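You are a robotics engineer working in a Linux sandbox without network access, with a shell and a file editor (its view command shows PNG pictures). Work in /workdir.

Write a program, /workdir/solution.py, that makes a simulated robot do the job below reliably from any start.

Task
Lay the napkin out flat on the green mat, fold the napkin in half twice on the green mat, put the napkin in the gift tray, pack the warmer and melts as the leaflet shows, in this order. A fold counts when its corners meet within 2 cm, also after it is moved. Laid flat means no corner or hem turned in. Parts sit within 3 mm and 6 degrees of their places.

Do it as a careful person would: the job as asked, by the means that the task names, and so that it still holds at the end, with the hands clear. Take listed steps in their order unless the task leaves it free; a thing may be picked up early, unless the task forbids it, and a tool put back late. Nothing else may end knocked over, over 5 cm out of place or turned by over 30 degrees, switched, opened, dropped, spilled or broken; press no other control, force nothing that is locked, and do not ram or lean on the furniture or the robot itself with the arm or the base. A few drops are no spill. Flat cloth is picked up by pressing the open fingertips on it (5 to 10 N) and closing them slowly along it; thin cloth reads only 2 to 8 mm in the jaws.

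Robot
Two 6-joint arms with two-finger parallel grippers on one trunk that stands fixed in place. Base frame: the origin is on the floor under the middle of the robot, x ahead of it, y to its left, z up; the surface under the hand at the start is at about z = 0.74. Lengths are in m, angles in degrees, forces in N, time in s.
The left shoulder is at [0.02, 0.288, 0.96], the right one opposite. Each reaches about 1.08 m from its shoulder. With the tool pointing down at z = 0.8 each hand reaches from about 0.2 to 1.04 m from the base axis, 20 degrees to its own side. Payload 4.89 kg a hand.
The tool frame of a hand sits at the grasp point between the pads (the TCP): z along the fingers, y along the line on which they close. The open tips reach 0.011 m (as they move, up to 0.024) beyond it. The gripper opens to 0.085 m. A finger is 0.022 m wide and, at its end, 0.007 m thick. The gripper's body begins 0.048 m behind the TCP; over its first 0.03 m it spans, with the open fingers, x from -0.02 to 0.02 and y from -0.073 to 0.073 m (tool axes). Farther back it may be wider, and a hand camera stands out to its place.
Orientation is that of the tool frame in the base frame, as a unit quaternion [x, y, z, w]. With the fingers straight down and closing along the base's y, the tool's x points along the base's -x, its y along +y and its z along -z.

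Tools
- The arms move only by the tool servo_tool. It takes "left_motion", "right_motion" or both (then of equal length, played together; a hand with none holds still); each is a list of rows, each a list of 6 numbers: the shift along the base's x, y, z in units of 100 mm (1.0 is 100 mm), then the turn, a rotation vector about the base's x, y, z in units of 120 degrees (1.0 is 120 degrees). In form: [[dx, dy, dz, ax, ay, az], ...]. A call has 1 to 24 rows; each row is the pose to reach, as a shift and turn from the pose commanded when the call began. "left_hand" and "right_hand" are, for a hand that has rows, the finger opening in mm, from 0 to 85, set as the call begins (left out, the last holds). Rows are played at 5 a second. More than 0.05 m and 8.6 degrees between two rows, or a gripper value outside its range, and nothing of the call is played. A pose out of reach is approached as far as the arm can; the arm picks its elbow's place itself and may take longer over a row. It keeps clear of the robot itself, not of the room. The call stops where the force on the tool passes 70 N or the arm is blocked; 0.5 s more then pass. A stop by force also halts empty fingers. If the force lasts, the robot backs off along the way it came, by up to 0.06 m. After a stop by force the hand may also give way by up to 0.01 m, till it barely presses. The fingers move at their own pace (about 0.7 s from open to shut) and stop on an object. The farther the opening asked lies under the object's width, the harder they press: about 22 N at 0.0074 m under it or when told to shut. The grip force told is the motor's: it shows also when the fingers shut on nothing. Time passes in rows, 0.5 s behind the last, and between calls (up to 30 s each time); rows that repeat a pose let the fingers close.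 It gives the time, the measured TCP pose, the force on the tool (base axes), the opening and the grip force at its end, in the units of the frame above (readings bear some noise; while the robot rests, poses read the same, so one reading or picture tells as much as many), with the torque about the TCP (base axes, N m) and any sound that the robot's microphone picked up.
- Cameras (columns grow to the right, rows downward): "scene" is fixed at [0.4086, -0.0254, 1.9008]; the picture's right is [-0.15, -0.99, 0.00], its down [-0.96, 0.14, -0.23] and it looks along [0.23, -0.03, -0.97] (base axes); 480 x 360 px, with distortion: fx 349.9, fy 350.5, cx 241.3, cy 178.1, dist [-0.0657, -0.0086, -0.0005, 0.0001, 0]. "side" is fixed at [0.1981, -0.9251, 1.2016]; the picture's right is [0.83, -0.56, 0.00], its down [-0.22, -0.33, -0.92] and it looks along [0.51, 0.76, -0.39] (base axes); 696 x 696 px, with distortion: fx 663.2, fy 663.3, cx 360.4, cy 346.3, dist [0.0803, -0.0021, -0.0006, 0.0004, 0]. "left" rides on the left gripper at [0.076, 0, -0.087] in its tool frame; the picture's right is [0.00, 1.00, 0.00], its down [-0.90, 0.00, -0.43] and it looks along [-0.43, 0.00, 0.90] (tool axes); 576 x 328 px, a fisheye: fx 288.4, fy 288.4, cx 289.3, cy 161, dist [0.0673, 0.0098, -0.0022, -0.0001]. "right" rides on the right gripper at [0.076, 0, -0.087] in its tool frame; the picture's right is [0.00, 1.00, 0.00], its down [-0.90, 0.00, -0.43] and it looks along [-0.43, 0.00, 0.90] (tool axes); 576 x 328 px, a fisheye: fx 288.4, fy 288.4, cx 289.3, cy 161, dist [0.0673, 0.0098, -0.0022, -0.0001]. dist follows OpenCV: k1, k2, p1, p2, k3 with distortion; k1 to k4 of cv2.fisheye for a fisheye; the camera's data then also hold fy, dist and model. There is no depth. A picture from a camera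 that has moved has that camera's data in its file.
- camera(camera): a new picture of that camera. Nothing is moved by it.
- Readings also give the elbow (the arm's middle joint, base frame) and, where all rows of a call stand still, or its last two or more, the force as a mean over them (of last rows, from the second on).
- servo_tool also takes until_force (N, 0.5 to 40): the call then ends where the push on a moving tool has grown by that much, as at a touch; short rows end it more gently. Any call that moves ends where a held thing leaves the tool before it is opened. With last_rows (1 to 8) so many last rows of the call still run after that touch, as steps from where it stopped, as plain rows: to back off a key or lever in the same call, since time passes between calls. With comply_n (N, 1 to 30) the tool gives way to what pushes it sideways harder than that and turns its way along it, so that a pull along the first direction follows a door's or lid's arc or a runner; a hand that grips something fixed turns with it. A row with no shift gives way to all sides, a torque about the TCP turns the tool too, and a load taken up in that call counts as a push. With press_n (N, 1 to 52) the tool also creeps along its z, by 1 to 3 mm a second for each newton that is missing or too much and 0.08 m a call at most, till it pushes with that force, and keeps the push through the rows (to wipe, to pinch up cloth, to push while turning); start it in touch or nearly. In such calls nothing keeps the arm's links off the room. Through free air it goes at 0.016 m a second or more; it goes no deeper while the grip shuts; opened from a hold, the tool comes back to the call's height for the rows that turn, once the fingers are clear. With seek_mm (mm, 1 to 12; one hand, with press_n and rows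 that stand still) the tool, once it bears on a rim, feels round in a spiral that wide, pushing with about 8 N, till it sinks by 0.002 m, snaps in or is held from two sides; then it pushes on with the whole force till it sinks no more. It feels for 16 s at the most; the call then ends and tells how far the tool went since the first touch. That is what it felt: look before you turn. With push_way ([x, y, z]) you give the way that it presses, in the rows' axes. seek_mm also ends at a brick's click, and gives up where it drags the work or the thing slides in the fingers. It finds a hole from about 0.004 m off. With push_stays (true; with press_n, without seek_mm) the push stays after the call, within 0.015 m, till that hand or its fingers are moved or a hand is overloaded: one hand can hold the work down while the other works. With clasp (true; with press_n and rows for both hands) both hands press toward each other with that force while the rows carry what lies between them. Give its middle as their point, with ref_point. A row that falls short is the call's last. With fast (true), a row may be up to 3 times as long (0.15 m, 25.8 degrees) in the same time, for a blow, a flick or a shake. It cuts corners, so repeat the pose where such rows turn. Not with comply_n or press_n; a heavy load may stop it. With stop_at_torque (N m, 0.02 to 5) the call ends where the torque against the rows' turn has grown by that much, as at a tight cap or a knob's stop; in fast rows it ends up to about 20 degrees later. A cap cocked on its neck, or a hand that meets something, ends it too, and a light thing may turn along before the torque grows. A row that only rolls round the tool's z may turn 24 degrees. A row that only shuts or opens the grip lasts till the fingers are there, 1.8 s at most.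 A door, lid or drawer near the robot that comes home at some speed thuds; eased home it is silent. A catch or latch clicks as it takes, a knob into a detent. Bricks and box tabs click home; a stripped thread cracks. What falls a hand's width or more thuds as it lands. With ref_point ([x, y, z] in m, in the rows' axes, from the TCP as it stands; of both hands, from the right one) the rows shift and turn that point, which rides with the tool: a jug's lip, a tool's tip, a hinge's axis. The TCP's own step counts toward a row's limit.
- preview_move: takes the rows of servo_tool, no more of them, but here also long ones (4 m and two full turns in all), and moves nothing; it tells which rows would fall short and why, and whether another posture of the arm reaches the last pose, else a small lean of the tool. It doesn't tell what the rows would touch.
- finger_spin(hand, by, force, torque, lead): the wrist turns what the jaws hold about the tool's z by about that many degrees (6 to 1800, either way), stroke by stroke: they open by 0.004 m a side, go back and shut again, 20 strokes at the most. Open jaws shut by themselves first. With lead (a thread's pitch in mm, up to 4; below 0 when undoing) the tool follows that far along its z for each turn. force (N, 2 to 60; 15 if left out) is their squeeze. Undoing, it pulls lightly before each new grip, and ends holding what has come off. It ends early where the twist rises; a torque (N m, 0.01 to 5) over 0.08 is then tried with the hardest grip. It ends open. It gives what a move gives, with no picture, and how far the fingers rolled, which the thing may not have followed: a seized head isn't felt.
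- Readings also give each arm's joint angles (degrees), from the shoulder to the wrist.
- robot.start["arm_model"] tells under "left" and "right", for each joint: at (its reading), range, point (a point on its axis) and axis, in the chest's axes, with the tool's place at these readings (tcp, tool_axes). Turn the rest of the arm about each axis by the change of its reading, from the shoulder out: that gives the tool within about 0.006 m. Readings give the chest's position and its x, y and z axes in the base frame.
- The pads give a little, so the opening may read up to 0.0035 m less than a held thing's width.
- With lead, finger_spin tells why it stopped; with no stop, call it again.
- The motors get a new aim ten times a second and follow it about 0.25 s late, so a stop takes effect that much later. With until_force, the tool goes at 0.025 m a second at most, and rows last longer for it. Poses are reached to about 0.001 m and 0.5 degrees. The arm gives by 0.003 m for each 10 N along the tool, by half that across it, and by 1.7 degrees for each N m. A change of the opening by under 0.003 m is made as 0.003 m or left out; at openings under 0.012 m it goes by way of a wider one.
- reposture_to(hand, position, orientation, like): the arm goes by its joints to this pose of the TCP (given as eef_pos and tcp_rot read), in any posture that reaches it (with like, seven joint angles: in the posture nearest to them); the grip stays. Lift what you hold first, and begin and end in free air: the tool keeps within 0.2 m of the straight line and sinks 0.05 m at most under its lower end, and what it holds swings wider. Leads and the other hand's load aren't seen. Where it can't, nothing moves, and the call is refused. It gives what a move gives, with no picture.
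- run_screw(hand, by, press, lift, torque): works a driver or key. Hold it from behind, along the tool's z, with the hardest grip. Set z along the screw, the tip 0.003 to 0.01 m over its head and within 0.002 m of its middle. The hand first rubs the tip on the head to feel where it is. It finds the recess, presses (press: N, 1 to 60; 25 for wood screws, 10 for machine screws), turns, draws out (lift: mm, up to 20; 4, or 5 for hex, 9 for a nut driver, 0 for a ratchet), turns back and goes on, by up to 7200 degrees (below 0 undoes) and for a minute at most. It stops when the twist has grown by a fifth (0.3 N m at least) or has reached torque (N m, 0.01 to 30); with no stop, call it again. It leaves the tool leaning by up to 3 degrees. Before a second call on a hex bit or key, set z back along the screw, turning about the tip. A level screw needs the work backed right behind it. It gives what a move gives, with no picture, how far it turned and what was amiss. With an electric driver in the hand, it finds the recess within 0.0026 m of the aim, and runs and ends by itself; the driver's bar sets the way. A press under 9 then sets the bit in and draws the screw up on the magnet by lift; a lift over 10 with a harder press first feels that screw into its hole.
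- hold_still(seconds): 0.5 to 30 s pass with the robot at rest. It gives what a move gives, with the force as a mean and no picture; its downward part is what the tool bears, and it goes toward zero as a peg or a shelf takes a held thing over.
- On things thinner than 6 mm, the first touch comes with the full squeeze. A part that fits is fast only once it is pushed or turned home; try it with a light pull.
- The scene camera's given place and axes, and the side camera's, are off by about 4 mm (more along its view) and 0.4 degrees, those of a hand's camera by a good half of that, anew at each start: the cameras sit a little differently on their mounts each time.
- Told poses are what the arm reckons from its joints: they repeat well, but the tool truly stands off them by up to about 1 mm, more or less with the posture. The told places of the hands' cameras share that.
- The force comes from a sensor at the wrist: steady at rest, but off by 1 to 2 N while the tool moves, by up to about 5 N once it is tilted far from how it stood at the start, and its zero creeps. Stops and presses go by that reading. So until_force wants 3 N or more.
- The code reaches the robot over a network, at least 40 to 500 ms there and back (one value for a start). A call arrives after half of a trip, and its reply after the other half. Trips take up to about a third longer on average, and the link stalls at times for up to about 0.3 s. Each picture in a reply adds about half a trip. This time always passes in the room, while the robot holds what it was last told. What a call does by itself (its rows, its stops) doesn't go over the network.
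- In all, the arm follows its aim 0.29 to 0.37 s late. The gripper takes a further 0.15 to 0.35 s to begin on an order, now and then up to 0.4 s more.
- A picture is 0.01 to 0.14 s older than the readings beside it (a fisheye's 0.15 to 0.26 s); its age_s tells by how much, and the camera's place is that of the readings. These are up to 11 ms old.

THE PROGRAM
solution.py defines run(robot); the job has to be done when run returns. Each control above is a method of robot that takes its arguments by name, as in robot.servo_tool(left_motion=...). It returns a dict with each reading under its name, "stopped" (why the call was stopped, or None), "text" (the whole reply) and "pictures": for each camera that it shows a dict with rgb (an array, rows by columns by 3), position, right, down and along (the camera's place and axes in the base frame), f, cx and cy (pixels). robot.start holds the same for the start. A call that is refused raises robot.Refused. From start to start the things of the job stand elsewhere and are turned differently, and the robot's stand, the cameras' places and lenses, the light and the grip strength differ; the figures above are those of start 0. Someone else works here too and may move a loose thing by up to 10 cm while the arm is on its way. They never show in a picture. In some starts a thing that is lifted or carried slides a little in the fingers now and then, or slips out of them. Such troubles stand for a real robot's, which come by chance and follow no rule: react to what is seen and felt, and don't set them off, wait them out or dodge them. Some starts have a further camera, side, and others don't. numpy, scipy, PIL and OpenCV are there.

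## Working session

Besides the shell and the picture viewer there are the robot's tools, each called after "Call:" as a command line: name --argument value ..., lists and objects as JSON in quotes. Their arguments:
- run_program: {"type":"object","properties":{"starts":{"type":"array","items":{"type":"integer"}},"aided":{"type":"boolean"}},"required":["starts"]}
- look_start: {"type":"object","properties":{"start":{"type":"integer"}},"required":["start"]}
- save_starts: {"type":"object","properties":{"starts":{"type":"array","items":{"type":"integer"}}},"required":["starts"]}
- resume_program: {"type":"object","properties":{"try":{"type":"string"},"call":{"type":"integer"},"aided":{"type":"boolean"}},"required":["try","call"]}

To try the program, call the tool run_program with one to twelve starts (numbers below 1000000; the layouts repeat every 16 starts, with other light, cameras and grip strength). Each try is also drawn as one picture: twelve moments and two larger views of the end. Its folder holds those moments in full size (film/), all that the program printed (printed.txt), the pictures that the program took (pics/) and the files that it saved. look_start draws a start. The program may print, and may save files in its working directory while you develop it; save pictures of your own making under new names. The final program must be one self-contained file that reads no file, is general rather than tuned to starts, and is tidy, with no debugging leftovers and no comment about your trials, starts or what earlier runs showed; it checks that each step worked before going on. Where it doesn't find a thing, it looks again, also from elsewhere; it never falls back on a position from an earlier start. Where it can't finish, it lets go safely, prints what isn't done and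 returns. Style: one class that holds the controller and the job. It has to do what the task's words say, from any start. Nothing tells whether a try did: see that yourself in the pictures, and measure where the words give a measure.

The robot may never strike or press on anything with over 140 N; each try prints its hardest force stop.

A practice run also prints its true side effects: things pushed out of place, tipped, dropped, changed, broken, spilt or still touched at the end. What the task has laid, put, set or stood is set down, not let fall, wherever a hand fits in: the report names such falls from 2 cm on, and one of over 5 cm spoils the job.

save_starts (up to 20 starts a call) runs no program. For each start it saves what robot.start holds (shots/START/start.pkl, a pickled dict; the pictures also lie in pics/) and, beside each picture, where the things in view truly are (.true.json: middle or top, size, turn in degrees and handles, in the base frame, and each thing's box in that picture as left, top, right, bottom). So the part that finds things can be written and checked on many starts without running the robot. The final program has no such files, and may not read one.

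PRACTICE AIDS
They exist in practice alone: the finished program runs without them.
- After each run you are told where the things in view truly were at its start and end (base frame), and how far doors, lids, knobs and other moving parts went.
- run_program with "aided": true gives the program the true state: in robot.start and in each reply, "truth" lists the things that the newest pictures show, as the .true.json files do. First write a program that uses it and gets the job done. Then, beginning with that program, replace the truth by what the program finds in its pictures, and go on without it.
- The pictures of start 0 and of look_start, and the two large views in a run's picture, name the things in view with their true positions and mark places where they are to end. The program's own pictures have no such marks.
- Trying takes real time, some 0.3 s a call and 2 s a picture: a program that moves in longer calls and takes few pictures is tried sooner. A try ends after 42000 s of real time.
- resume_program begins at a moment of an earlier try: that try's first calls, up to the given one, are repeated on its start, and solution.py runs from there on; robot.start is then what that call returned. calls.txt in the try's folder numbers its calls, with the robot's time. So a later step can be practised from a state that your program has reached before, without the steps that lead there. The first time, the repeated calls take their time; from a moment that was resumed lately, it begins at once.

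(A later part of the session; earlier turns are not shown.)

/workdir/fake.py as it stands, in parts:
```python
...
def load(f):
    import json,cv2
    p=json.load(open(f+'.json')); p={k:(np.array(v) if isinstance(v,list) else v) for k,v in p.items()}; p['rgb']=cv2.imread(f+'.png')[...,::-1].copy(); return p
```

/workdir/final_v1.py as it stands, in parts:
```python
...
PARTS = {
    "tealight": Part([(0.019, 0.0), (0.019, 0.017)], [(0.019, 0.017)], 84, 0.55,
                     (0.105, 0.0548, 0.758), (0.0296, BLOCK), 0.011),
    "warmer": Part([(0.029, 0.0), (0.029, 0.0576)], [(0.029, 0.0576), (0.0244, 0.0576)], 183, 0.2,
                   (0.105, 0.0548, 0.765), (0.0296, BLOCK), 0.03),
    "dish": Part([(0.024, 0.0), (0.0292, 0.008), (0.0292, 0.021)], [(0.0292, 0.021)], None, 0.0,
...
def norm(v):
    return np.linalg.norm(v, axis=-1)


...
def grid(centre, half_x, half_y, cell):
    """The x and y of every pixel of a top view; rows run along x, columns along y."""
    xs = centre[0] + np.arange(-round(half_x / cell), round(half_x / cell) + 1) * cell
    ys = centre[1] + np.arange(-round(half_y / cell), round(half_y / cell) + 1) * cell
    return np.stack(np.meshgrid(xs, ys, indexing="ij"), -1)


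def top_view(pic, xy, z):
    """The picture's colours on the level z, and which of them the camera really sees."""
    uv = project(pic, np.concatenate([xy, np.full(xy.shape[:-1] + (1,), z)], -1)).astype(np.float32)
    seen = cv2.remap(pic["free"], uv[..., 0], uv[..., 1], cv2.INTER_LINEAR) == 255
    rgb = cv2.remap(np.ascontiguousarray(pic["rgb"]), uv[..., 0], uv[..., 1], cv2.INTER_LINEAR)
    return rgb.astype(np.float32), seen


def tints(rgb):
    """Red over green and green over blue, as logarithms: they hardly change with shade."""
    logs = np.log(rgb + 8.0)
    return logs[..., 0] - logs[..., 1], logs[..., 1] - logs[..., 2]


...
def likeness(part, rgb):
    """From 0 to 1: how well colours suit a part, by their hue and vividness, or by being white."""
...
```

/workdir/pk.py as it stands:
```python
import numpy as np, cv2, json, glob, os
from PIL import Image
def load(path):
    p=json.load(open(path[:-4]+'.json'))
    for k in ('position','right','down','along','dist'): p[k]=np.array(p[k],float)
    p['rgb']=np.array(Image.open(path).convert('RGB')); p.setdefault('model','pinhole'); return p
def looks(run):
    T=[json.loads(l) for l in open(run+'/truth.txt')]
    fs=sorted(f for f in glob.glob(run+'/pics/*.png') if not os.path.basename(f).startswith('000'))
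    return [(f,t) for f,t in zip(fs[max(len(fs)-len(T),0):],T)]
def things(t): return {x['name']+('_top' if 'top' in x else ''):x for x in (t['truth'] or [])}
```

```bash
cd /workdir
for s in 114 122; do awk '/P orange melt last/{f=1} f{print} /P orange melt check/{f=0}' runs/056_start$s/log.txt | cut -c1-230; echo; done
sed -n '/def unmasked/,/^    def [a-z_]*(self/p' src/b_motion.py | head -50; grep -n "def " src/b_motion.py
```

```text
[1505s c559.8] P orange melt last [603.7, -454.8, 763.6] tilt 1 0.87 TRUE [0.605, -0.455, 0.762] 0 err [-1.3, 0.2, 1.6]
[1506s c562.0]    servo_tool {'until_force': 8, 'right_motion': 6}  |r [0.6034, -0.4545, 0.7851][10.0, 0.0, -0.0] F[0.3, 0.4, 1.4] w0.0428 g0.1
[1509s c564.0]    servo_tool {'right_motion': 1, 'right_hand': 21.0}  |r [0.6034, -0.4545, 0.7853][10.0, 0.0, -0.0] F[0.5, 0.5, 1.7] w0.0295 g35.8
[1513s c567.6]    servo_tool {'right_motion': 14}  |r [0.8209, -0.2248, 0.8446][10.0, -0.0, -0.0] F[-0.2, 0.4, 0.1] w0.0295 g36.1
[1514s c568.6]    servo_tool {'right_motion': 1}  |r [0.821, -0.2245, 0.8449][10.0, -0.0, -0.0] F[0.0, 0.3, 0.7] w0.0295 g36.1
[1515s c568.6]    look right 101
[1515s c568.6] P orange melt held [821.9, -224.6, 823.1] tilt 1 [-0.9 -0.3 -0.8] TRUE [0.823, -0.225, 0.822] 0 err [-1.1, 0.4, 1.1]
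[1515s c568.6] mouth [ 0.6 -0.4] 0.88
[1516s c570.5]    servo_tool {'right_motion': 4}  |r [0.8116, -0.2277, 0.8112][10.0, -0.0, -0.0] F[0.3, 0.6, 1.3] w0.0295 g36.2
[1522s c573.8]    servo_tool {'until_force': 5, 'right_motion': 12} STOP stopped in row 12 (right hand): the force on the tool changed by as much as was asked; the commanded pose now lies on the row's line, as far along as the too
[1522s c573.8]       TEXT stopped in row 12 (right hand): the force on the tool changed by as much as was asked; the commanded pose now lies on the row's line, as far along as the tool got
[1522s c573.8] short 0.0
[1525s c575.1]    servo_tool {'right_motion': 1, 'right_hand': 33.5}  |r [0.8116, -0.2271, 0.7986][10.0, 0.0, 0.0] F[0.3, -0.7, 2.6] w0.0332 g0.0
[1527s c576.7]    servo_tool {'right_motion': 4}  |r [0.8115, -0.2271, 0.8327][10.0, 0.0, 0.0] F[0.0, 0.2, 0.5] w0.0335 g0.0
[1530s c578.6]    servo_tool {'right_motion': 6}  |r [0.8112, -0.2268, 0.875][-20.0, 0.0, 0.0] F[0.1, 0.9, 0.7] w0.0335 g0.1
[1531s c579.6]    servo_tool {'right_motion': 1}  |r [0.8112, -0.2268, 0.8748][-20.0, 0.0, 0.0] F[0.2, 0.5, 0.6] w0.0335 g0.0
[1532s c579.6]    look right 102
[1534s c583.1]    servo_tool {'right_motion': 12, 'right_hand': 85.0}  |r [0.8113, -0.2271, 0.8749][60.0, 0.0, 0.0] F[0.1, 0.5, 1.4] w0.0853 g0.1
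[1535s c584.0]    servo_tool {'right_motion': 1}  |r [0.8113, -0.2272, 0.8749][60.0, 0.0, 0.0] F[0.0, 0.5, 1.0] w0.0853 g0.0
[1535s c584.0]    look right 103
[1535s c584.0] P orange melt check [812.2, -226.9, 776.0] tilt 1 [0.8 0.1 0.5] 0.75 TRUE [0.813, -0.227, 0.775] 0 err [-0.8, 0.1, 1.0]

[4609s c1375.8] P orange melt last [608.8, -512.1, 763.9] tilt 1 0.83 TRUE [0.609, -0.512, 0.762] 0 err [-0.2, -0.1, 1.9]
[4611s c1378.1]    servo_tool {'until_force': 8, 'right_motion': 6}  |r [0.6085, -0.5123, 0.7853][-0.0, -0.0, 0.0] F[0.7, -1.0, -0.7] w0.0431 g0.0
[4614s c1380.1]    servo_tool {'right_motion': 1, 'right_hand': 21.0}  |r [0.6085, -0.5123, 0.7854][-0.0, -0.0, 0.0] F[1.0, -1.0, -0.8] w0.03 g33.1
[4620s c1384.8]    servo_tool {'right_motion': 15}  |r [0.8226, -0.2254, 0.8448][10.0, 0.0, -0.0] F[0.1, -0.2, -1.0] w0.03 g32.8
[4621s c1385.8]    servo_tool {'right_motion': 1}  |r [0.8228, -0.2265, 0.8448][10.0, 0.0, -0.0] F[0.4, -0.5, -1.1] w0.03 g33.5
[4622s c1385.8]    look right 205
[4622s c1385.8] P orange melt held [824.0, -226.9, 822.4] tilt 3 [-1.2 -0.6 -0.2] TRUE [0.823, -0.227, 0.822] 0 err [1.0, 0.1, 0.4]
[4622s c1385.8] mouth [0.1 0.4] 0.96
[4624s c1388.6]    servo_tool {'right_motion': 4}  |r [0.8132, -0.2262, 0.8114][10.0, 0.0, -0.0] F[0.8, -0.8, -0.7] w0.03 g33.4
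[4629s c1391.9]    servo_tool {'until_force': 5, 'right_motion': 12} STOP stopped in row 12 (right hand): the force on the tool changed by as much as was asked; the commanded pose now lies on the row's line, as far along as the to
[4629s c1391.9]       TEXT stopped in row 12 (right hand): the force on the tool changed by as much as was asked; the commanded pose now lies on the row's line, as far along as the tool got
[4629s c1391.9] short 0.4
[4634s c1393.7]    servo_tool {'right_motion': 1, 'right_hand': 33.5}  |r [0.8131, -0.2274, 0.7987][10.0, -0.0, 0.0] F[0.5, -2.1, -0.1] w0.0333 g0.2
[4637s c1395.3]    servo_tool {'right_motion': 4}  |r [0.8124, -0.2271, 0.8338][10.0, -0.0, -0.0] F[-0.3, -0.6, -1.3] w0.0336 g0.0
[4638s c1397.3]    servo_tool {'right_motion': 6}  |r [0.813, -0.2272, 0.8743][-20.0, 0.0, -0.0] F[0.6, -0.7, -1.5] w0.0336 g0.0
[4639s c1398.3]    servo_tool {'right_motion': 1}  |r [0.8131, -0.2271, 0.8743][-19.0, 0.0, -0.0] F[0.5, -0.3, -1.5] w0.0336 g0.1
[4640s c1398.3]    look right 206
[4642s c1401.6]    servo_tool {'right_motion': 11, 'right_hand': 85.0}  |r [0.8129, -0.2277, 0.8756][60.0, -0.0, 0.0] F[0.7, -0.7, -1.0] w0.0851 g0.0
[4643s c1402.6]    servo_tool {'right_motion': 1}  |r [0.8129, -0.2277, 0.8755][60.0, -0.0, 0.0] F[0.8, -0.9, -1.1] w0.0851 g0.1
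[4644s c1402.6]    look right 207
[4644s c1402.6] P orange melt check [813.8, -227.4, 776.7] tilt 1 [ 0.8 -0.2  1.2] 0.74 TRUE [0.813, -0.227, 0.775] 0 err [0.8, -0.4, 1.7]

    def unmasked(self, camera, pic):
        """The picture with "free" added: the pixels that the camera's own fingers do not cover."""
        free = np.full(pic["rgb"].shape[:2], 255, np.uint8)
        if camera in HANDS:
            pose, half = self.pose(camera), self.width(camera) / 2
            tip = 0.027 - 0.014 * (half / 0.0425) ** 3
            for side in (-1, 1):
                for x, ys, zs in ((0.013, (-0.003, 0.011), (-0.03, tip)), (0.018, (0.0, 0.018), (-0.04, tip - 0.022)),
                                  (0.022, (-0.006, 0.034), (-0.06, tip - 0.036))):
                    box = [(sx * x, side * (half + y), z) for sx in (-1, 1) for y in ys for z in zs]
                    pixels = project(pic, pose[:3] + self.attitude(pose).apply(box))
                    cv2.fillConvexPoly(free, cv2.convexHull(pixels.astype(np.int32)), 0)
        lab = cv2.cvtColor(np.asarray(pic["rgb"], np.float32) / 255, cv2.COLOR_RGB2Lab) * np.float32([0.7, 1, 1])
        pic = dict(pic, free=free, lab=cv2.GaussianBlur(lab, (0, 0), 0.7))
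        return nudged(pic, self.camera_errors[camera]) if camera in self.camera_errors else pic

8:    def __init__(self, robot):
24:    def attitude(pose):
29:    def facing(hand, xy):
35:    def pose(self, hand):
43:    def width(self, hand):
46:    def reaches(self, hand, pose):
54:    def placed(self, xy, z, yaw, lean, ahead=0.0):
60:    def aim(self, hand, xy, z, yaw=0.0, lean=(0.0, 0.0), ahead=0.0):
70:    def raised(self, hand, z):
74:    def call(self, name, **arguments):
78:    def go(self, paths, speed=0.24, grip=None, **options):
112:    def stay(self, hands, rows=1, grip=None, **options):
120:    def look(self, camera):
123:    def unmasked(self, camera, pic):
```

```bash
cd /workdir && python3 - <<'EOF'
import json,glob
import numpy as np
from PIL import Image
R='runs/062_start210/pics/'
ns=[1324,1329,1336,1339,1342,1345,1348,1353,1360,1363,1366,1369,1372,1375,1378,1381,1385,1388,1391,1394]
W,H=384,219
im=Image.new('RGB',(4*W,5*H))
for i,n in enumerate(ns):
    j=json.load(open(R+f'{n}_right.json'))
    print(n,np.round(j['position'],3),np.round(j['right'],2))
    im.paste(Image.open(R+f'{n}_right.png').convert('RGB').resize((W,H)),((i%4)*W,(i//4)*H))
im.save('v/dish210.png')
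EOF
```

```text
1324 [ 0.563 -0.29   0.892] [0.94 0.34 0.  ]
1329 [ 0.724 -0.152  0.925] [ 0.  1. -0.]
1336 [ 0.716 -0.128  0.932] [0.34 0.94 0.  ]
1339 [ 0.749 -0.218  0.932] [-0.86  0.51  0.  ]
1342 [ 0.715 -0.348  0.982] [0.64 0.77 0.  ]
1345 [ 0.715 -0.444  0.982] [-0.64  0.77 -0.  ]
1348 [ 0.693 -0.398  0.928] [-0.  1. -0.]
1353 [ 0.732 -0.154  0.94 ] [-0.  1.  0.]
1360 [ 0.715 -0.128  0.979] [0.34 0.94 0.  ]
1363 [ 0.749 -0.219  0.98 ] [-0.86  0.5  -0.  ]
1366 [ 0.714 -0.448  0.945] [ 0.65  0.76 -0.  ]
1369 [ 0.51  -0.39   1.187] [0. 1. 0.]
1372 [ 0.717 -0.453  0.945] [0.64 0.77 0.  ]
1375 [ 0.677 -0.508  1.116] [-0.76  0.65 -0.  ]
1378 [ 0.713 -0.45   0.945] [0.64 0.77 0.  ]
1381 [ 0.677 -0.172  1.117] [0.77 0.64 0.  ]
1385 [ 0.511 -0.391  1.187] [0. 1. 0.]
1388 [ 0.677 -0.508  1.117] [-0.76  0.65 -0.  ]
1391 [ 0.713 -0.448  0.945] [ 0.64  0.77 -0.  ]
1394 [ 0.677 -0.173  1.117] [0.77 0.64 0.01]
```

View /workdir/v/dish210.png

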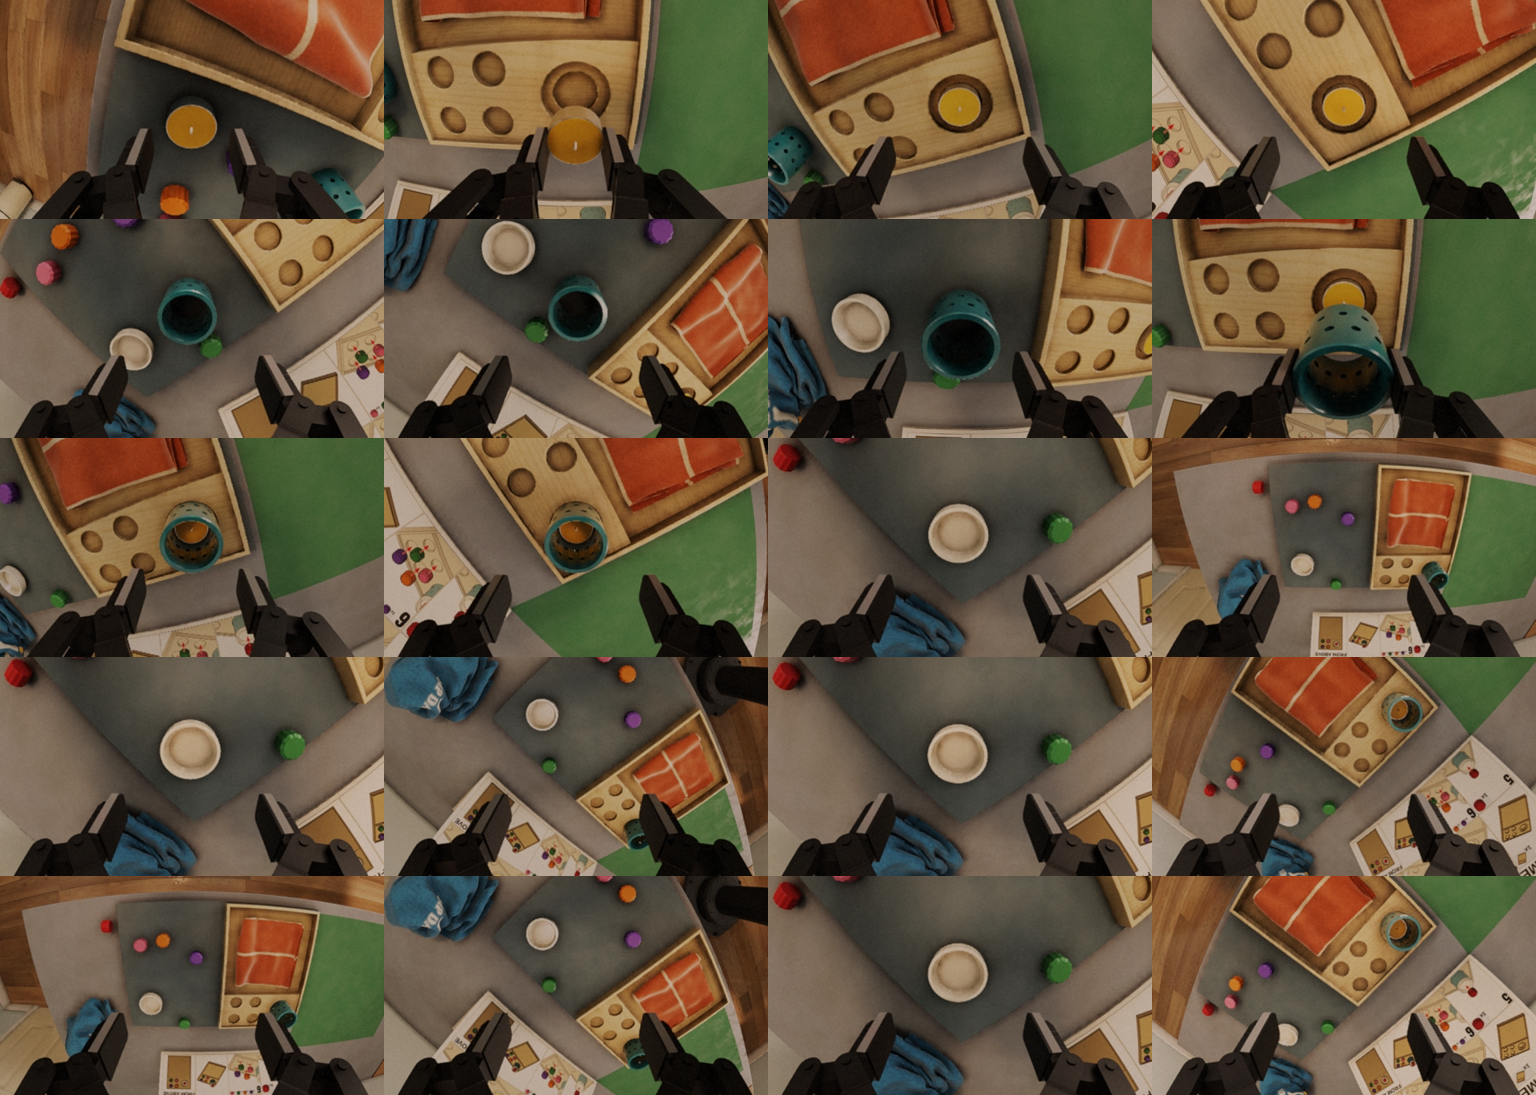

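```bash
cd /workdir && sed -n '/^def tints/,/^def /p;/^def top_view/,/^def /p' final_v1.py; cat > dishtest.py <<'EOF'
import json,glob,os,sys,numpy as np,cv2
from multiprocessing import Pool
import final_v1 as S
from pk import load
DISH={201:(.794,-.404),202:(.769,-.497),203:(.75,-.494),204:(.619,-.397),205:(.703,-.367),206:(.719,-.397),207:(.864,-.462),208:(.765,-.538),209:(.833,-.477),210:(.769,-.497),211:(.624,-.527),212:(.769,-.347)}
def cases():
    out=[]
    for s,d in DISH.items():
        fs=sorted(glob.glob(f'runs/062_start{s}/pics/*_right.json'),key=lambda f:int(os.path.basename(f).split('_')[0]))
        first=True
        for f in fs:
            j=json.load(open(f)); p=np.array(j['position'])
            if abs(p[2]-1.187)<0.004 and p[1]<-0.15 and first: out.append((s,'over',f[:-5]+'.png',d)); first=False
            if abs(p[2]-0.945)<0.004 and np.linalg.norm(p[:2]+0.076*np.array([j['right'][1],-j['right'][0]])-d)<0.012: out.append((s,'close',f[:-5]+'.png',d))
    return out
if __name__=='__main__':
    for s,k,f,d in cases():
        pic=load(f); pic['free']=np.full(pic['rgb'].shape[:2],255,np.uint8)
        xy=S.grid(np.array(d),0.06,0.06,0.0015); rgb,seen=S.top_view(pic,xy,0.7625)
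        r=S.norm(xy-d); red,yel=S.tints(rgb); viv=np.hypot(red,yel-0.07)
        a=pic['rgb'].reshape(-1,3)
        print(s,k,os.path.basename(f),'dish',np.median(rgb[r<0.026],0).round().tolist(),'viv %.2f'%np.median(viv[r<0.026]),'ring',np.median(rgb[(r>0.04)&(r<0.055)],0).round().tolist(),'p50/p99',np.percentile(a,50,axis=0).round().tolist(),np.percentile(a,99,axis=0).round().tolist(),'like %.2f'%S.likeness(S.PARTS['dish'],rgb)[r<0.026].mean())
EOF
python3 dishtest.py
```

```text
def top_view(pic, xy, z):
    """The picture's colours on the level z, and which of them the camera really sees."""
    uv = project(pic, np.concatenate([xy, np.full(xy.shape[:-1] + (1,), z)], -1)).astype(np.float32)
    seen = cv2.remap(pic["free"], uv[..., 0], uv[..., 1], cv2.INTER_LINEAR) == 255
    rgb = cv2.remap(np.ascontiguousarray(pic["rgb"]), uv[..., 0], uv[..., 1], cv2.INTER_LINEAR)
    return rgb.astype(np.float32), seen


def tints(rgb):
def tints(rgb):
    """Red over green and green over blue, as logarithms: they hardly change with shade."""
    logs = np.log(rgb + 8.0)
    return logs[..., 0] - logs[..., 1], logs[..., 1] - logs[..., 2]


def terracotta(rgb):
201 over 005_right.png dish [239.0, 222.0, 197.0] viv 0.08 ring [108.0, 108.0, 100.0] p50/p99 [173.0, 160.0, 121.0] [255.0, 248.0, 242.0] like 0.88
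201 close 333_right.png dish [236.0, 214.0, 180.0] viv 0.13 ring [113.0, 114.0, 106.0] p50/p99 [141.0, 134.0, 121.0] [255.0, 255.0, 253.0] like 0.63
201 close 336_right.png dish [231.0, 213.0, 189.0] viv 0.09 ring [110.0, 108.0, 100.0] p50/p99 [123.0, 118.0, 109.0] [255.0, 233.0, 222.0] like 0.71
202 over 004_right.png dish [254.0, 245.0, 208.0] viv 0.10 ring [107.0, 111.0, 99.0] p50/p99 [174.0, 161.0, 110.0] [255.0, 255.0, 239.0] like 0.93
202 close 388_right.png dish [227.0, 204.0, 162.0] viv 0.19 ring [83.0, 88.0, 80.0] p50/p99 [123.0, 120.0, 105.0] [253.0, 238.0, 221.0] like 0.43
202 close 391_right.png dish [253.0, 237.0, 196.0] viv 0.13 ring [95.0, 99.0, 90.0] p50/p99 [114.0, 118.0, 105.0] [255.0, 254.0, 231.0] like 0.70
203 over 004_right.png dish [196.0, 190.0, 174.0] viv 0.04 ring [91.0, 94.0, 85.0] p50/p99 [131.0, 123.0, 96.0] [206.0, 189.0, 180.0] like 0.64
203 close 394_right.png dish [187.0, 175.0, 151.0] viv 0.10 ring [82.0, 88.0, 83.0] p50/p99 [119.0, 117.0, 107.0] [225.0, 211.0, 194.0] like 0.36
203 close 397_right.png dish [197.0, 188.0, 170.0] viv 0.05 ring [90.0, 93.0, 87.0] p50/p99 [95.0, 99.0, 93.0] [204.0, 193.0, 179.0] like 0.56
204 over 005_right.png dish [254.0, 236.0, 197.0] viv 0.13 ring [90.0, 96.0, 87.0] p50/p99 [161.0, 143.0, 98.0] [255.0, 255.0, 242.0] like 0.87
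204 close 320_right.png dish [220.0, 196.0, 154.0] viv 0.19 ring [83.0, 90.0, 83.0] p50/p99 [113.0, 111.0, 95.0] [255.0, 252.0, 226.0] like 0.37
204 close 323_right.png dish [248.0, 224.0, 183.0] viv 0.16 ring [93.0, 100.0, 91.0] p50/p99 [100.0, 104.0, 95.0] [255.0, 252.0, 222.0] like 0.63
205 over 000_right.png dish [244.0, 233.0, 208.0] viv 0.06 ring [113.0, 118.0, 107.0] p50/p99 [165.0, 166.0, 118.0] [255.0, 254.0, 253.0] like 0.84
205 close 300_right.png dish [218.0, 202.0, 168.0] viv 0.12 ring [98.0, 98.0, 90.0] p50/p99 [131.0, 125.0, 110.0] [250.0, 243.0, 233.0] like 0.53
205 close 303_right.png dish [219.0, 204.0, 172.0] viv 0.11 ring [91.0, 94.0, 87.0] p50/p99 [108.0, 104.0, 96.0] [234.0, 219.0, 198.0] like 0.58
206 over 005_right.png dish [255.0, 254.0, 232.0] viv 0.03 ring [141.0, 142.0, 129.0] p50/p99 [204.0, 187.0, 137.0] [255.0, 255.0, 246.0] like 0.99
206 close 1128_right.png dish [247.0, 221.0, 184.0] viv 0.15 ring [116.0, 117.0, 107.0] p50/p99 [153.0, 144.0, 129.0] [255.0, 253.0, 235.0] like 0.69
206 close 1131_right.png dish [241.0, 216.0, 185.0] viv 0.13 ring [117.0, 119.0, 109.0] p50/p99 [127.0, 123.0, 113.0] [252.0, 230.0, 209.0] like 0.68
207 over 005_right.png dish [229.0, 213.0, 182.0] viv 0.11 ring [96.0, 99.0, 88.0] p50/p99 [161.0, 145.0, 112.0] [239.0, 230.0, 220.0] like 0.70
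207 close 731_right.png dish [229.0, 207.0, 166.0] viv 0.17 ring [98.0, 97.0, 87.0] p50/p99 [132.0, 125.0, 107.0] [255.0, 250.0, 239.0] like 0.50
207 close 734_right.png dish [224.0, 203.0, 166.0] viv 0.16 ring [98.0, 97.0, 87.0] p50/p99 [115.0, 113.0, 99.0] [243.0, 232.0, 216.0] like 0.48
207 close 742_right.png dish [92.0, 97.0, 86.0] viv 0.06 ring [100.0, 100.0, 89.0] p50/p99 [124.0, 116.0, 100.0] [254.0, 246.0, 236.0] like 0.00
208 over 005_right.png dish [254.0, 254.0, 253.0] viv 0.07 ring [144.0, 155.0, 145.0] p50/p99 [191.0, 186.0, 147.0] [255.0, 255.0, 255.0] like 0.98
208 close 304_right.png dish [233.0, 226.0, 199.0] viv 0.06 ring [111.0, 114.0, 110.0] p50/p99 [152.0, 147.0, 136.0] [255.0, 255.0, 253.0] like 0.85
208 close 307_right.png dish [229.0, 226.0, 212.0] viv 0.04 ring [105.0, 111.0, 105.0] p50/p99 [120.0, 121.0, 118.0] [238.0, 235.0, 228.0] like 0.85
209 over 005_right.png dish [219.0, 208.0, 191.0] viv 0.05 ring [94.0, 100.0, 100.0] p50/p99 [139.0, 130.0, 97.0] [227.0, 218.0, 206.0] like 0.80
210 over 005_right.png dish [185.0, 162.0, 135.0] viv 0.16 ring [75.0, 72.0, 62.0] p50/p99 [118.0, 101.0, 66.0] [193.0, 175.0, 159.0] like 0.18
210 close 1366_right.png dish [159.0, 132.0, 101.0] viv 0.25 ring [62.0, 61.0, 54.0] p50/p99 [87.0, 79.0, 66.0] [186.0, 168.0, 152.0] like 0.02
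210 close 1372_right.png dish [171.0, 143.0, 110.0] viv 0.24 ring [66.0, 65.0, 57.0] p50/p99 [93.0, 84.0, 70.0] [195.0, 176.0, 159.0] like 0.03
210 close 1378_right.png dish [167.0, 140.0, 108.0] viv 0.24 ring [66.0, 64.0, 57.0] p50/p99 [92.0, 83.0, 70.0] [196.0, 176.0, 159.0] like 0.03
210 close 1391_right.png dish [160.0, 134.0, 103.0] viv 0.25 ring [62.0, 61.0, 54.0] p50/p99 [88.0, 79.0, 67.0] [188.0, 169.0, 153.0] like 0.02
211 over 004_right.png dish [245.0, 226.0, 195.0] viv 0.10 ring [107.0, 106.0, 95.0] p50/p99 [162.0, 148.0, 106.0] [255.0, 249.0, 231.0] like 0.87
211 close 328_right.png dish [201.0, 177.0, 143.0] viv 0.19 ring [86.0, 88.0, 80.0] p50/p99 [114.0, 112.0, 99.0] [253.0, 237.0, 215.0] like 0.28
211 close 331_right.png dish [221.0, 203.0, 176.0] viv 0.11 ring [92.0, 92.0, 84.0] p50/p99 [100.0, 101.0, 92.0] [241.0, 219.0, 192.0] like 0.61
212 over 004_right.png dish [234.0, 218.0, 185.0] viv 0.11 ring [90.0, 95.0, 87.0] p50/p99 [151.0, 137.0, 98.0] [245.0, 232.0, 211.0] like 0.79
212 close 471_right.png dish [220.0, 196.0, 153.0] viv 0.20 ring [89.0, 93.0, 84.0] p50/p99 [118.0, 114.0, 101.0] [254.0, 239.0, 216.0] like 0.37
212 close 474_right.png dish [221.0, 203.0, 167.0] viv 0.14 ring [84.0, 88.0, 79.0] p50/p99 [94.0, 98.0, 87.0] [242.0, 230.0, 210.0] like 0.58
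```

```bash
cd /workdir && cp -r src src_v1 && python3 - <<'EOF'
from sub import sub
import inspect
print(inspect.getsource(sub))
EOF
sed -n 1,135p src/b_motion.py; cat src/run36.py; grep -n "hand_boxes\|likeness" src/*.py
```

```text
def sub(p,*pairs):
    s=open(p).read()
    for a,b in pairs:
        assert a in s,(p,a)
        s=s.replace(a,b)
    open(p,'w').write(s)

class GiftPacker:
    """The controller and the job.

    A pose is [x, y, z, yaw, lean x, lean y]. Yaw is the heading of the hand: its camera trails
    and its jaws close across it. Lean is the level way in which the fingers point, in degrees.
    """

    def __init__(self, robot):
        self.robot = robot
        self.now = robot.start
        self.mat = None
        self.twist = {}
        self.tips_tried = []
        self.hems_tried = []
        self.camera_errors = {}
        self.tray = None
        self.loose = {}
        self.packed = []
        self.doubts = []

    # ------------------------------------------------------------------ motion

    @staticmethod
    def attitude(pose):
        lean = Rotation.from_rotvec([pose[5], -pose[4], 0.0], degrees=True)
        return lean * Rotation.from_euler("yz", [180.0, pose[3]], degrees=True)

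    @staticmethod
    def facing(hand, xy):
        """The heading of the arm's plane when the hand is over xy."""
        out = xy - ARM_AXIS[hand]
        offset = np.degrees(np.arcsin(min(0.134 / norm(out), 1.0)))
        return heading(out) + (offset if hand == "left" else -offset)

    def pose(self, hand):
        place, turn = np.array(self.now[hand + "_eef_pos"]), Rotation.from_quat(self.now[hand + "_tcp_rot"])
        along = turn.apply([0.0, 0.0, 1.0])
        lean = along[:2] / max(norm(along[:2]), 1e-9) * np.degrees(np.arccos(np.clip(-along[2], -1, 1)))
        upright = Rotation.from_rotvec([-lean[1], lean[0], 0.0], degrees=True) * turn
        about = self.facing(hand, place[:2]) + self.now[hand + "_joint angles"][-1] * (1 if hand == "left" else -1)
        return np.array([*place, about + wrap(heading(upright.apply([-1.0, 0.0, 0.0])) - about), *lean])

    def width(self, hand):
        return self.now[hand + "_width"]

    def reaches(self, hand, pose):
        along = self.attitude(pose).apply([0.0, 0.0, 1.0])
        wrist = np.asarray(pose[:3]) - 0.242 * along
        out = wrist[:2] - ARM_AXIS[hand]
        pitch = np.arctan2(along[:2] @ out / norm(out), -along[2])
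        radius = np.sqrt(max(out @ out - 0.134 ** 2, 0.0))
        return np.hypot(radius - 0.1 * np.cos(pitch), wrist[2] - 0.1 * np.sin(pitch) - SHOULDER_Z) < 0.802

    def placed(self, xy, z, yaw, lean, ahead=0.0):
        """The pose that puts the point `ahead` of the TCP at xy and z."""
        pose = np.array([*xy, z, yaw, *lean])
        pose[:3] -= self.attitude(pose).apply([0.0, 0.0, ahead])
        return pose

    def aim(self, hand, xy, z, yaw=0.0, lean=(0.0, 0.0), ahead=0.0):
        """Like placed, but where the arm would fall short the hand leans outward as needed."""
        facing, out = self.facing(hand, xy), unit(heading(xy - ARM_AXIS[hand]))
        yaw = np.clip(yaw, facing - WRIST_TURN, facing + WRIST_TURN)
        for more in range(0, 62, 2):
            pose = self.placed(xy, z, yaw, np.asarray(lean) + more * out, ahead)
            if self.reaches(hand, pose):
                break
        return pose

    def raised(self, hand, z):
        pose = self.pose(hand)
        return self.aim(hand, pose[:2], max(z, pose[2]), pose[3], pose[4:])

    def call(self, name, **arguments):
        self.now = getattr(self.robot, name)(**arguments)
        return self.now["stopped"]

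    def go(self, paths, speed=0.24, grip=None, **options):
        """Take the hands through lists of poses together. Returns why the move stopped, or None."""
        paths = {hand: [self.pose(hand), *np.atleast_2d(path)] for hand, path in paths.items()}
        count = max(len(path) for path in paths.values())
        paths = {hand: np.array(path + path[-1:] * (count - len(path))) for hand, path in paths.items()}
        spans = np.full(count - 1, 1e-3)
        for path in paths.values():
            turns = Rotation.concatenate([self.attitude(pose) for pose in path])
            steps = np.diff(path, axis=0)
            angles = np.maximum(np.degrees((turns[1:] * turns[:-1].inv()).magnitude()), norm(steps[:, 3:]))
            spans = np.maximum(spans, np.maximum(norm(steps[:, :3]) / speed, angles / 40.0))
        knots = np.concatenate([[0.0], np.cumsum(spans)])
        pace = np.ones(int(np.ceil(knots[-1] / 0.2)) + (knots[-1] > 0.3))
        pace[[0, -1]] = 0.5
        times = np.cumsum(pace) / pace.sum() * knots[-1]
        poses = {hand: np.array([np.interp(times, knots, column) for column in path.T]).T
                 for hand, path in paths.items()}
        origin = {hand: path[0] for hand, path in paths.items()}
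        for part in np.array_split(np.arange(len(times)), -(-len(times) // 24)):
            arguments = dict(options)
            for hand in paths:
                back = self.attitude(origin[hand]).inv()
                arguments[hand + "_motion"] = [
                    [*((pose[:3] - origin[hand][:3]) * 10).tolist(),
                     *((self.attitude(pose) * back).as_rotvec(degrees=True) / 120).tolist()]
                    for pose in poses[hand][part]]
                if grip and hand in grip:
                    arguments[hand + "_hand"] = float(grip[hand])
                origin[hand] = poses[hand][part[-1]]
            if self.call("servo_tool", **arguments):
                return self.now["stopped"]
        short = max(norm(self.pose(hand)[:3] - path[-1, :3]) for hand, path in paths.items())
        return "fell short" if short > 0.015 else None

    def stay(self, hands, rows=1, grip=None, **options):
        """Rows that stand still: to open, shut or press."""
        for hand in hands:
            options[hand + "_motion"] = [[0.0] * 6] * rows
            if grip is not None:
                options[hand + "_hand"] = float(grip)
        return self.call("servo_tool", **options)

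    def look(self, camera):
        return self.unmasked(camera, self.robot.camera(camera=camera)["pictures"][camera])

    def unmasked(self, camera, pic):
        """The picture with "free" added: the pixels that the camera's own fingers do not cover."""
        free = np.full(pic["rgb"].shape[:2], 255, np.uint8)
        if camera in HANDS:
            pose, half = self.pose(camera), self.width(camera) / 2
            tip = 0.027 - 0.014 * (half / 0.0425) ** 3
            for side in (-1, 1):
                for x, ys, zs in ((0.013, (-0.003, 0.011), (-0.03, tip)), (0.018, (0.0, 0.018), (-0.04, tip - 0.022)),
                                  (0.022, (-0.006, 0.034), (-0.06, tip - 0.036))):
                    box = [(sx * x, side * (half + y), z) for sx in (-1, 1) for y in ys for z in zs]
                    pixels = project(pic, pose[:3] + self.attitude(pose).apply(box))
                    cv2.fillConvexPoly(free, cv2.convexHull(pixels.astype(np.int32)), 0)
        lab = cv2.cvtColor(np.asarray(pic["rgb"], np.float32) / 255, cv2.COLOR_RGB2Lab) * np.float32([0.7, 1, 1])
def run(robot):
    c=Dev(robot); c.fits=[]; c.CAP=6300
    folds_in,on_mat=c.folds_in,c.settle_on_mat
    def logged(cloth,before):
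        c.w('GATE flat %.2f f1 %.2f f2 %.2f'%(c.unflatness(cloth),c.misfold(cloth,1),c.misfold(cloth,2))); return folds_in(cloth,before)
    def mat(cloth):
        s=on_mat(cloth); c.w('GATE mat',round(float(s)/0.015,2)); return s
    c.folds_in,c.settle_on_mat=logged,mat
    try: c.work()
    except TimeoutError: print('cap')
src/a2_parts.py:10:# profile and rims: circles (radius, height); hue and vivid: see likeness; seat: from the tray's middle;
src/a2_parts.py:49:def hand_boxes(opening):
src/a2_parts.py:64:def likeness(part, rgb):
src/e_parts_vision.py:33:        alike = np.float32(likeness(part, cv2.GaussianBlur(rgb, (0, 0), 0.7)) * seen)
src/f_pack.py:107:        points = pose[:3] + self.attitude(pose).apply(np.concatenate([*hand_boxes(opening), *load]))
```

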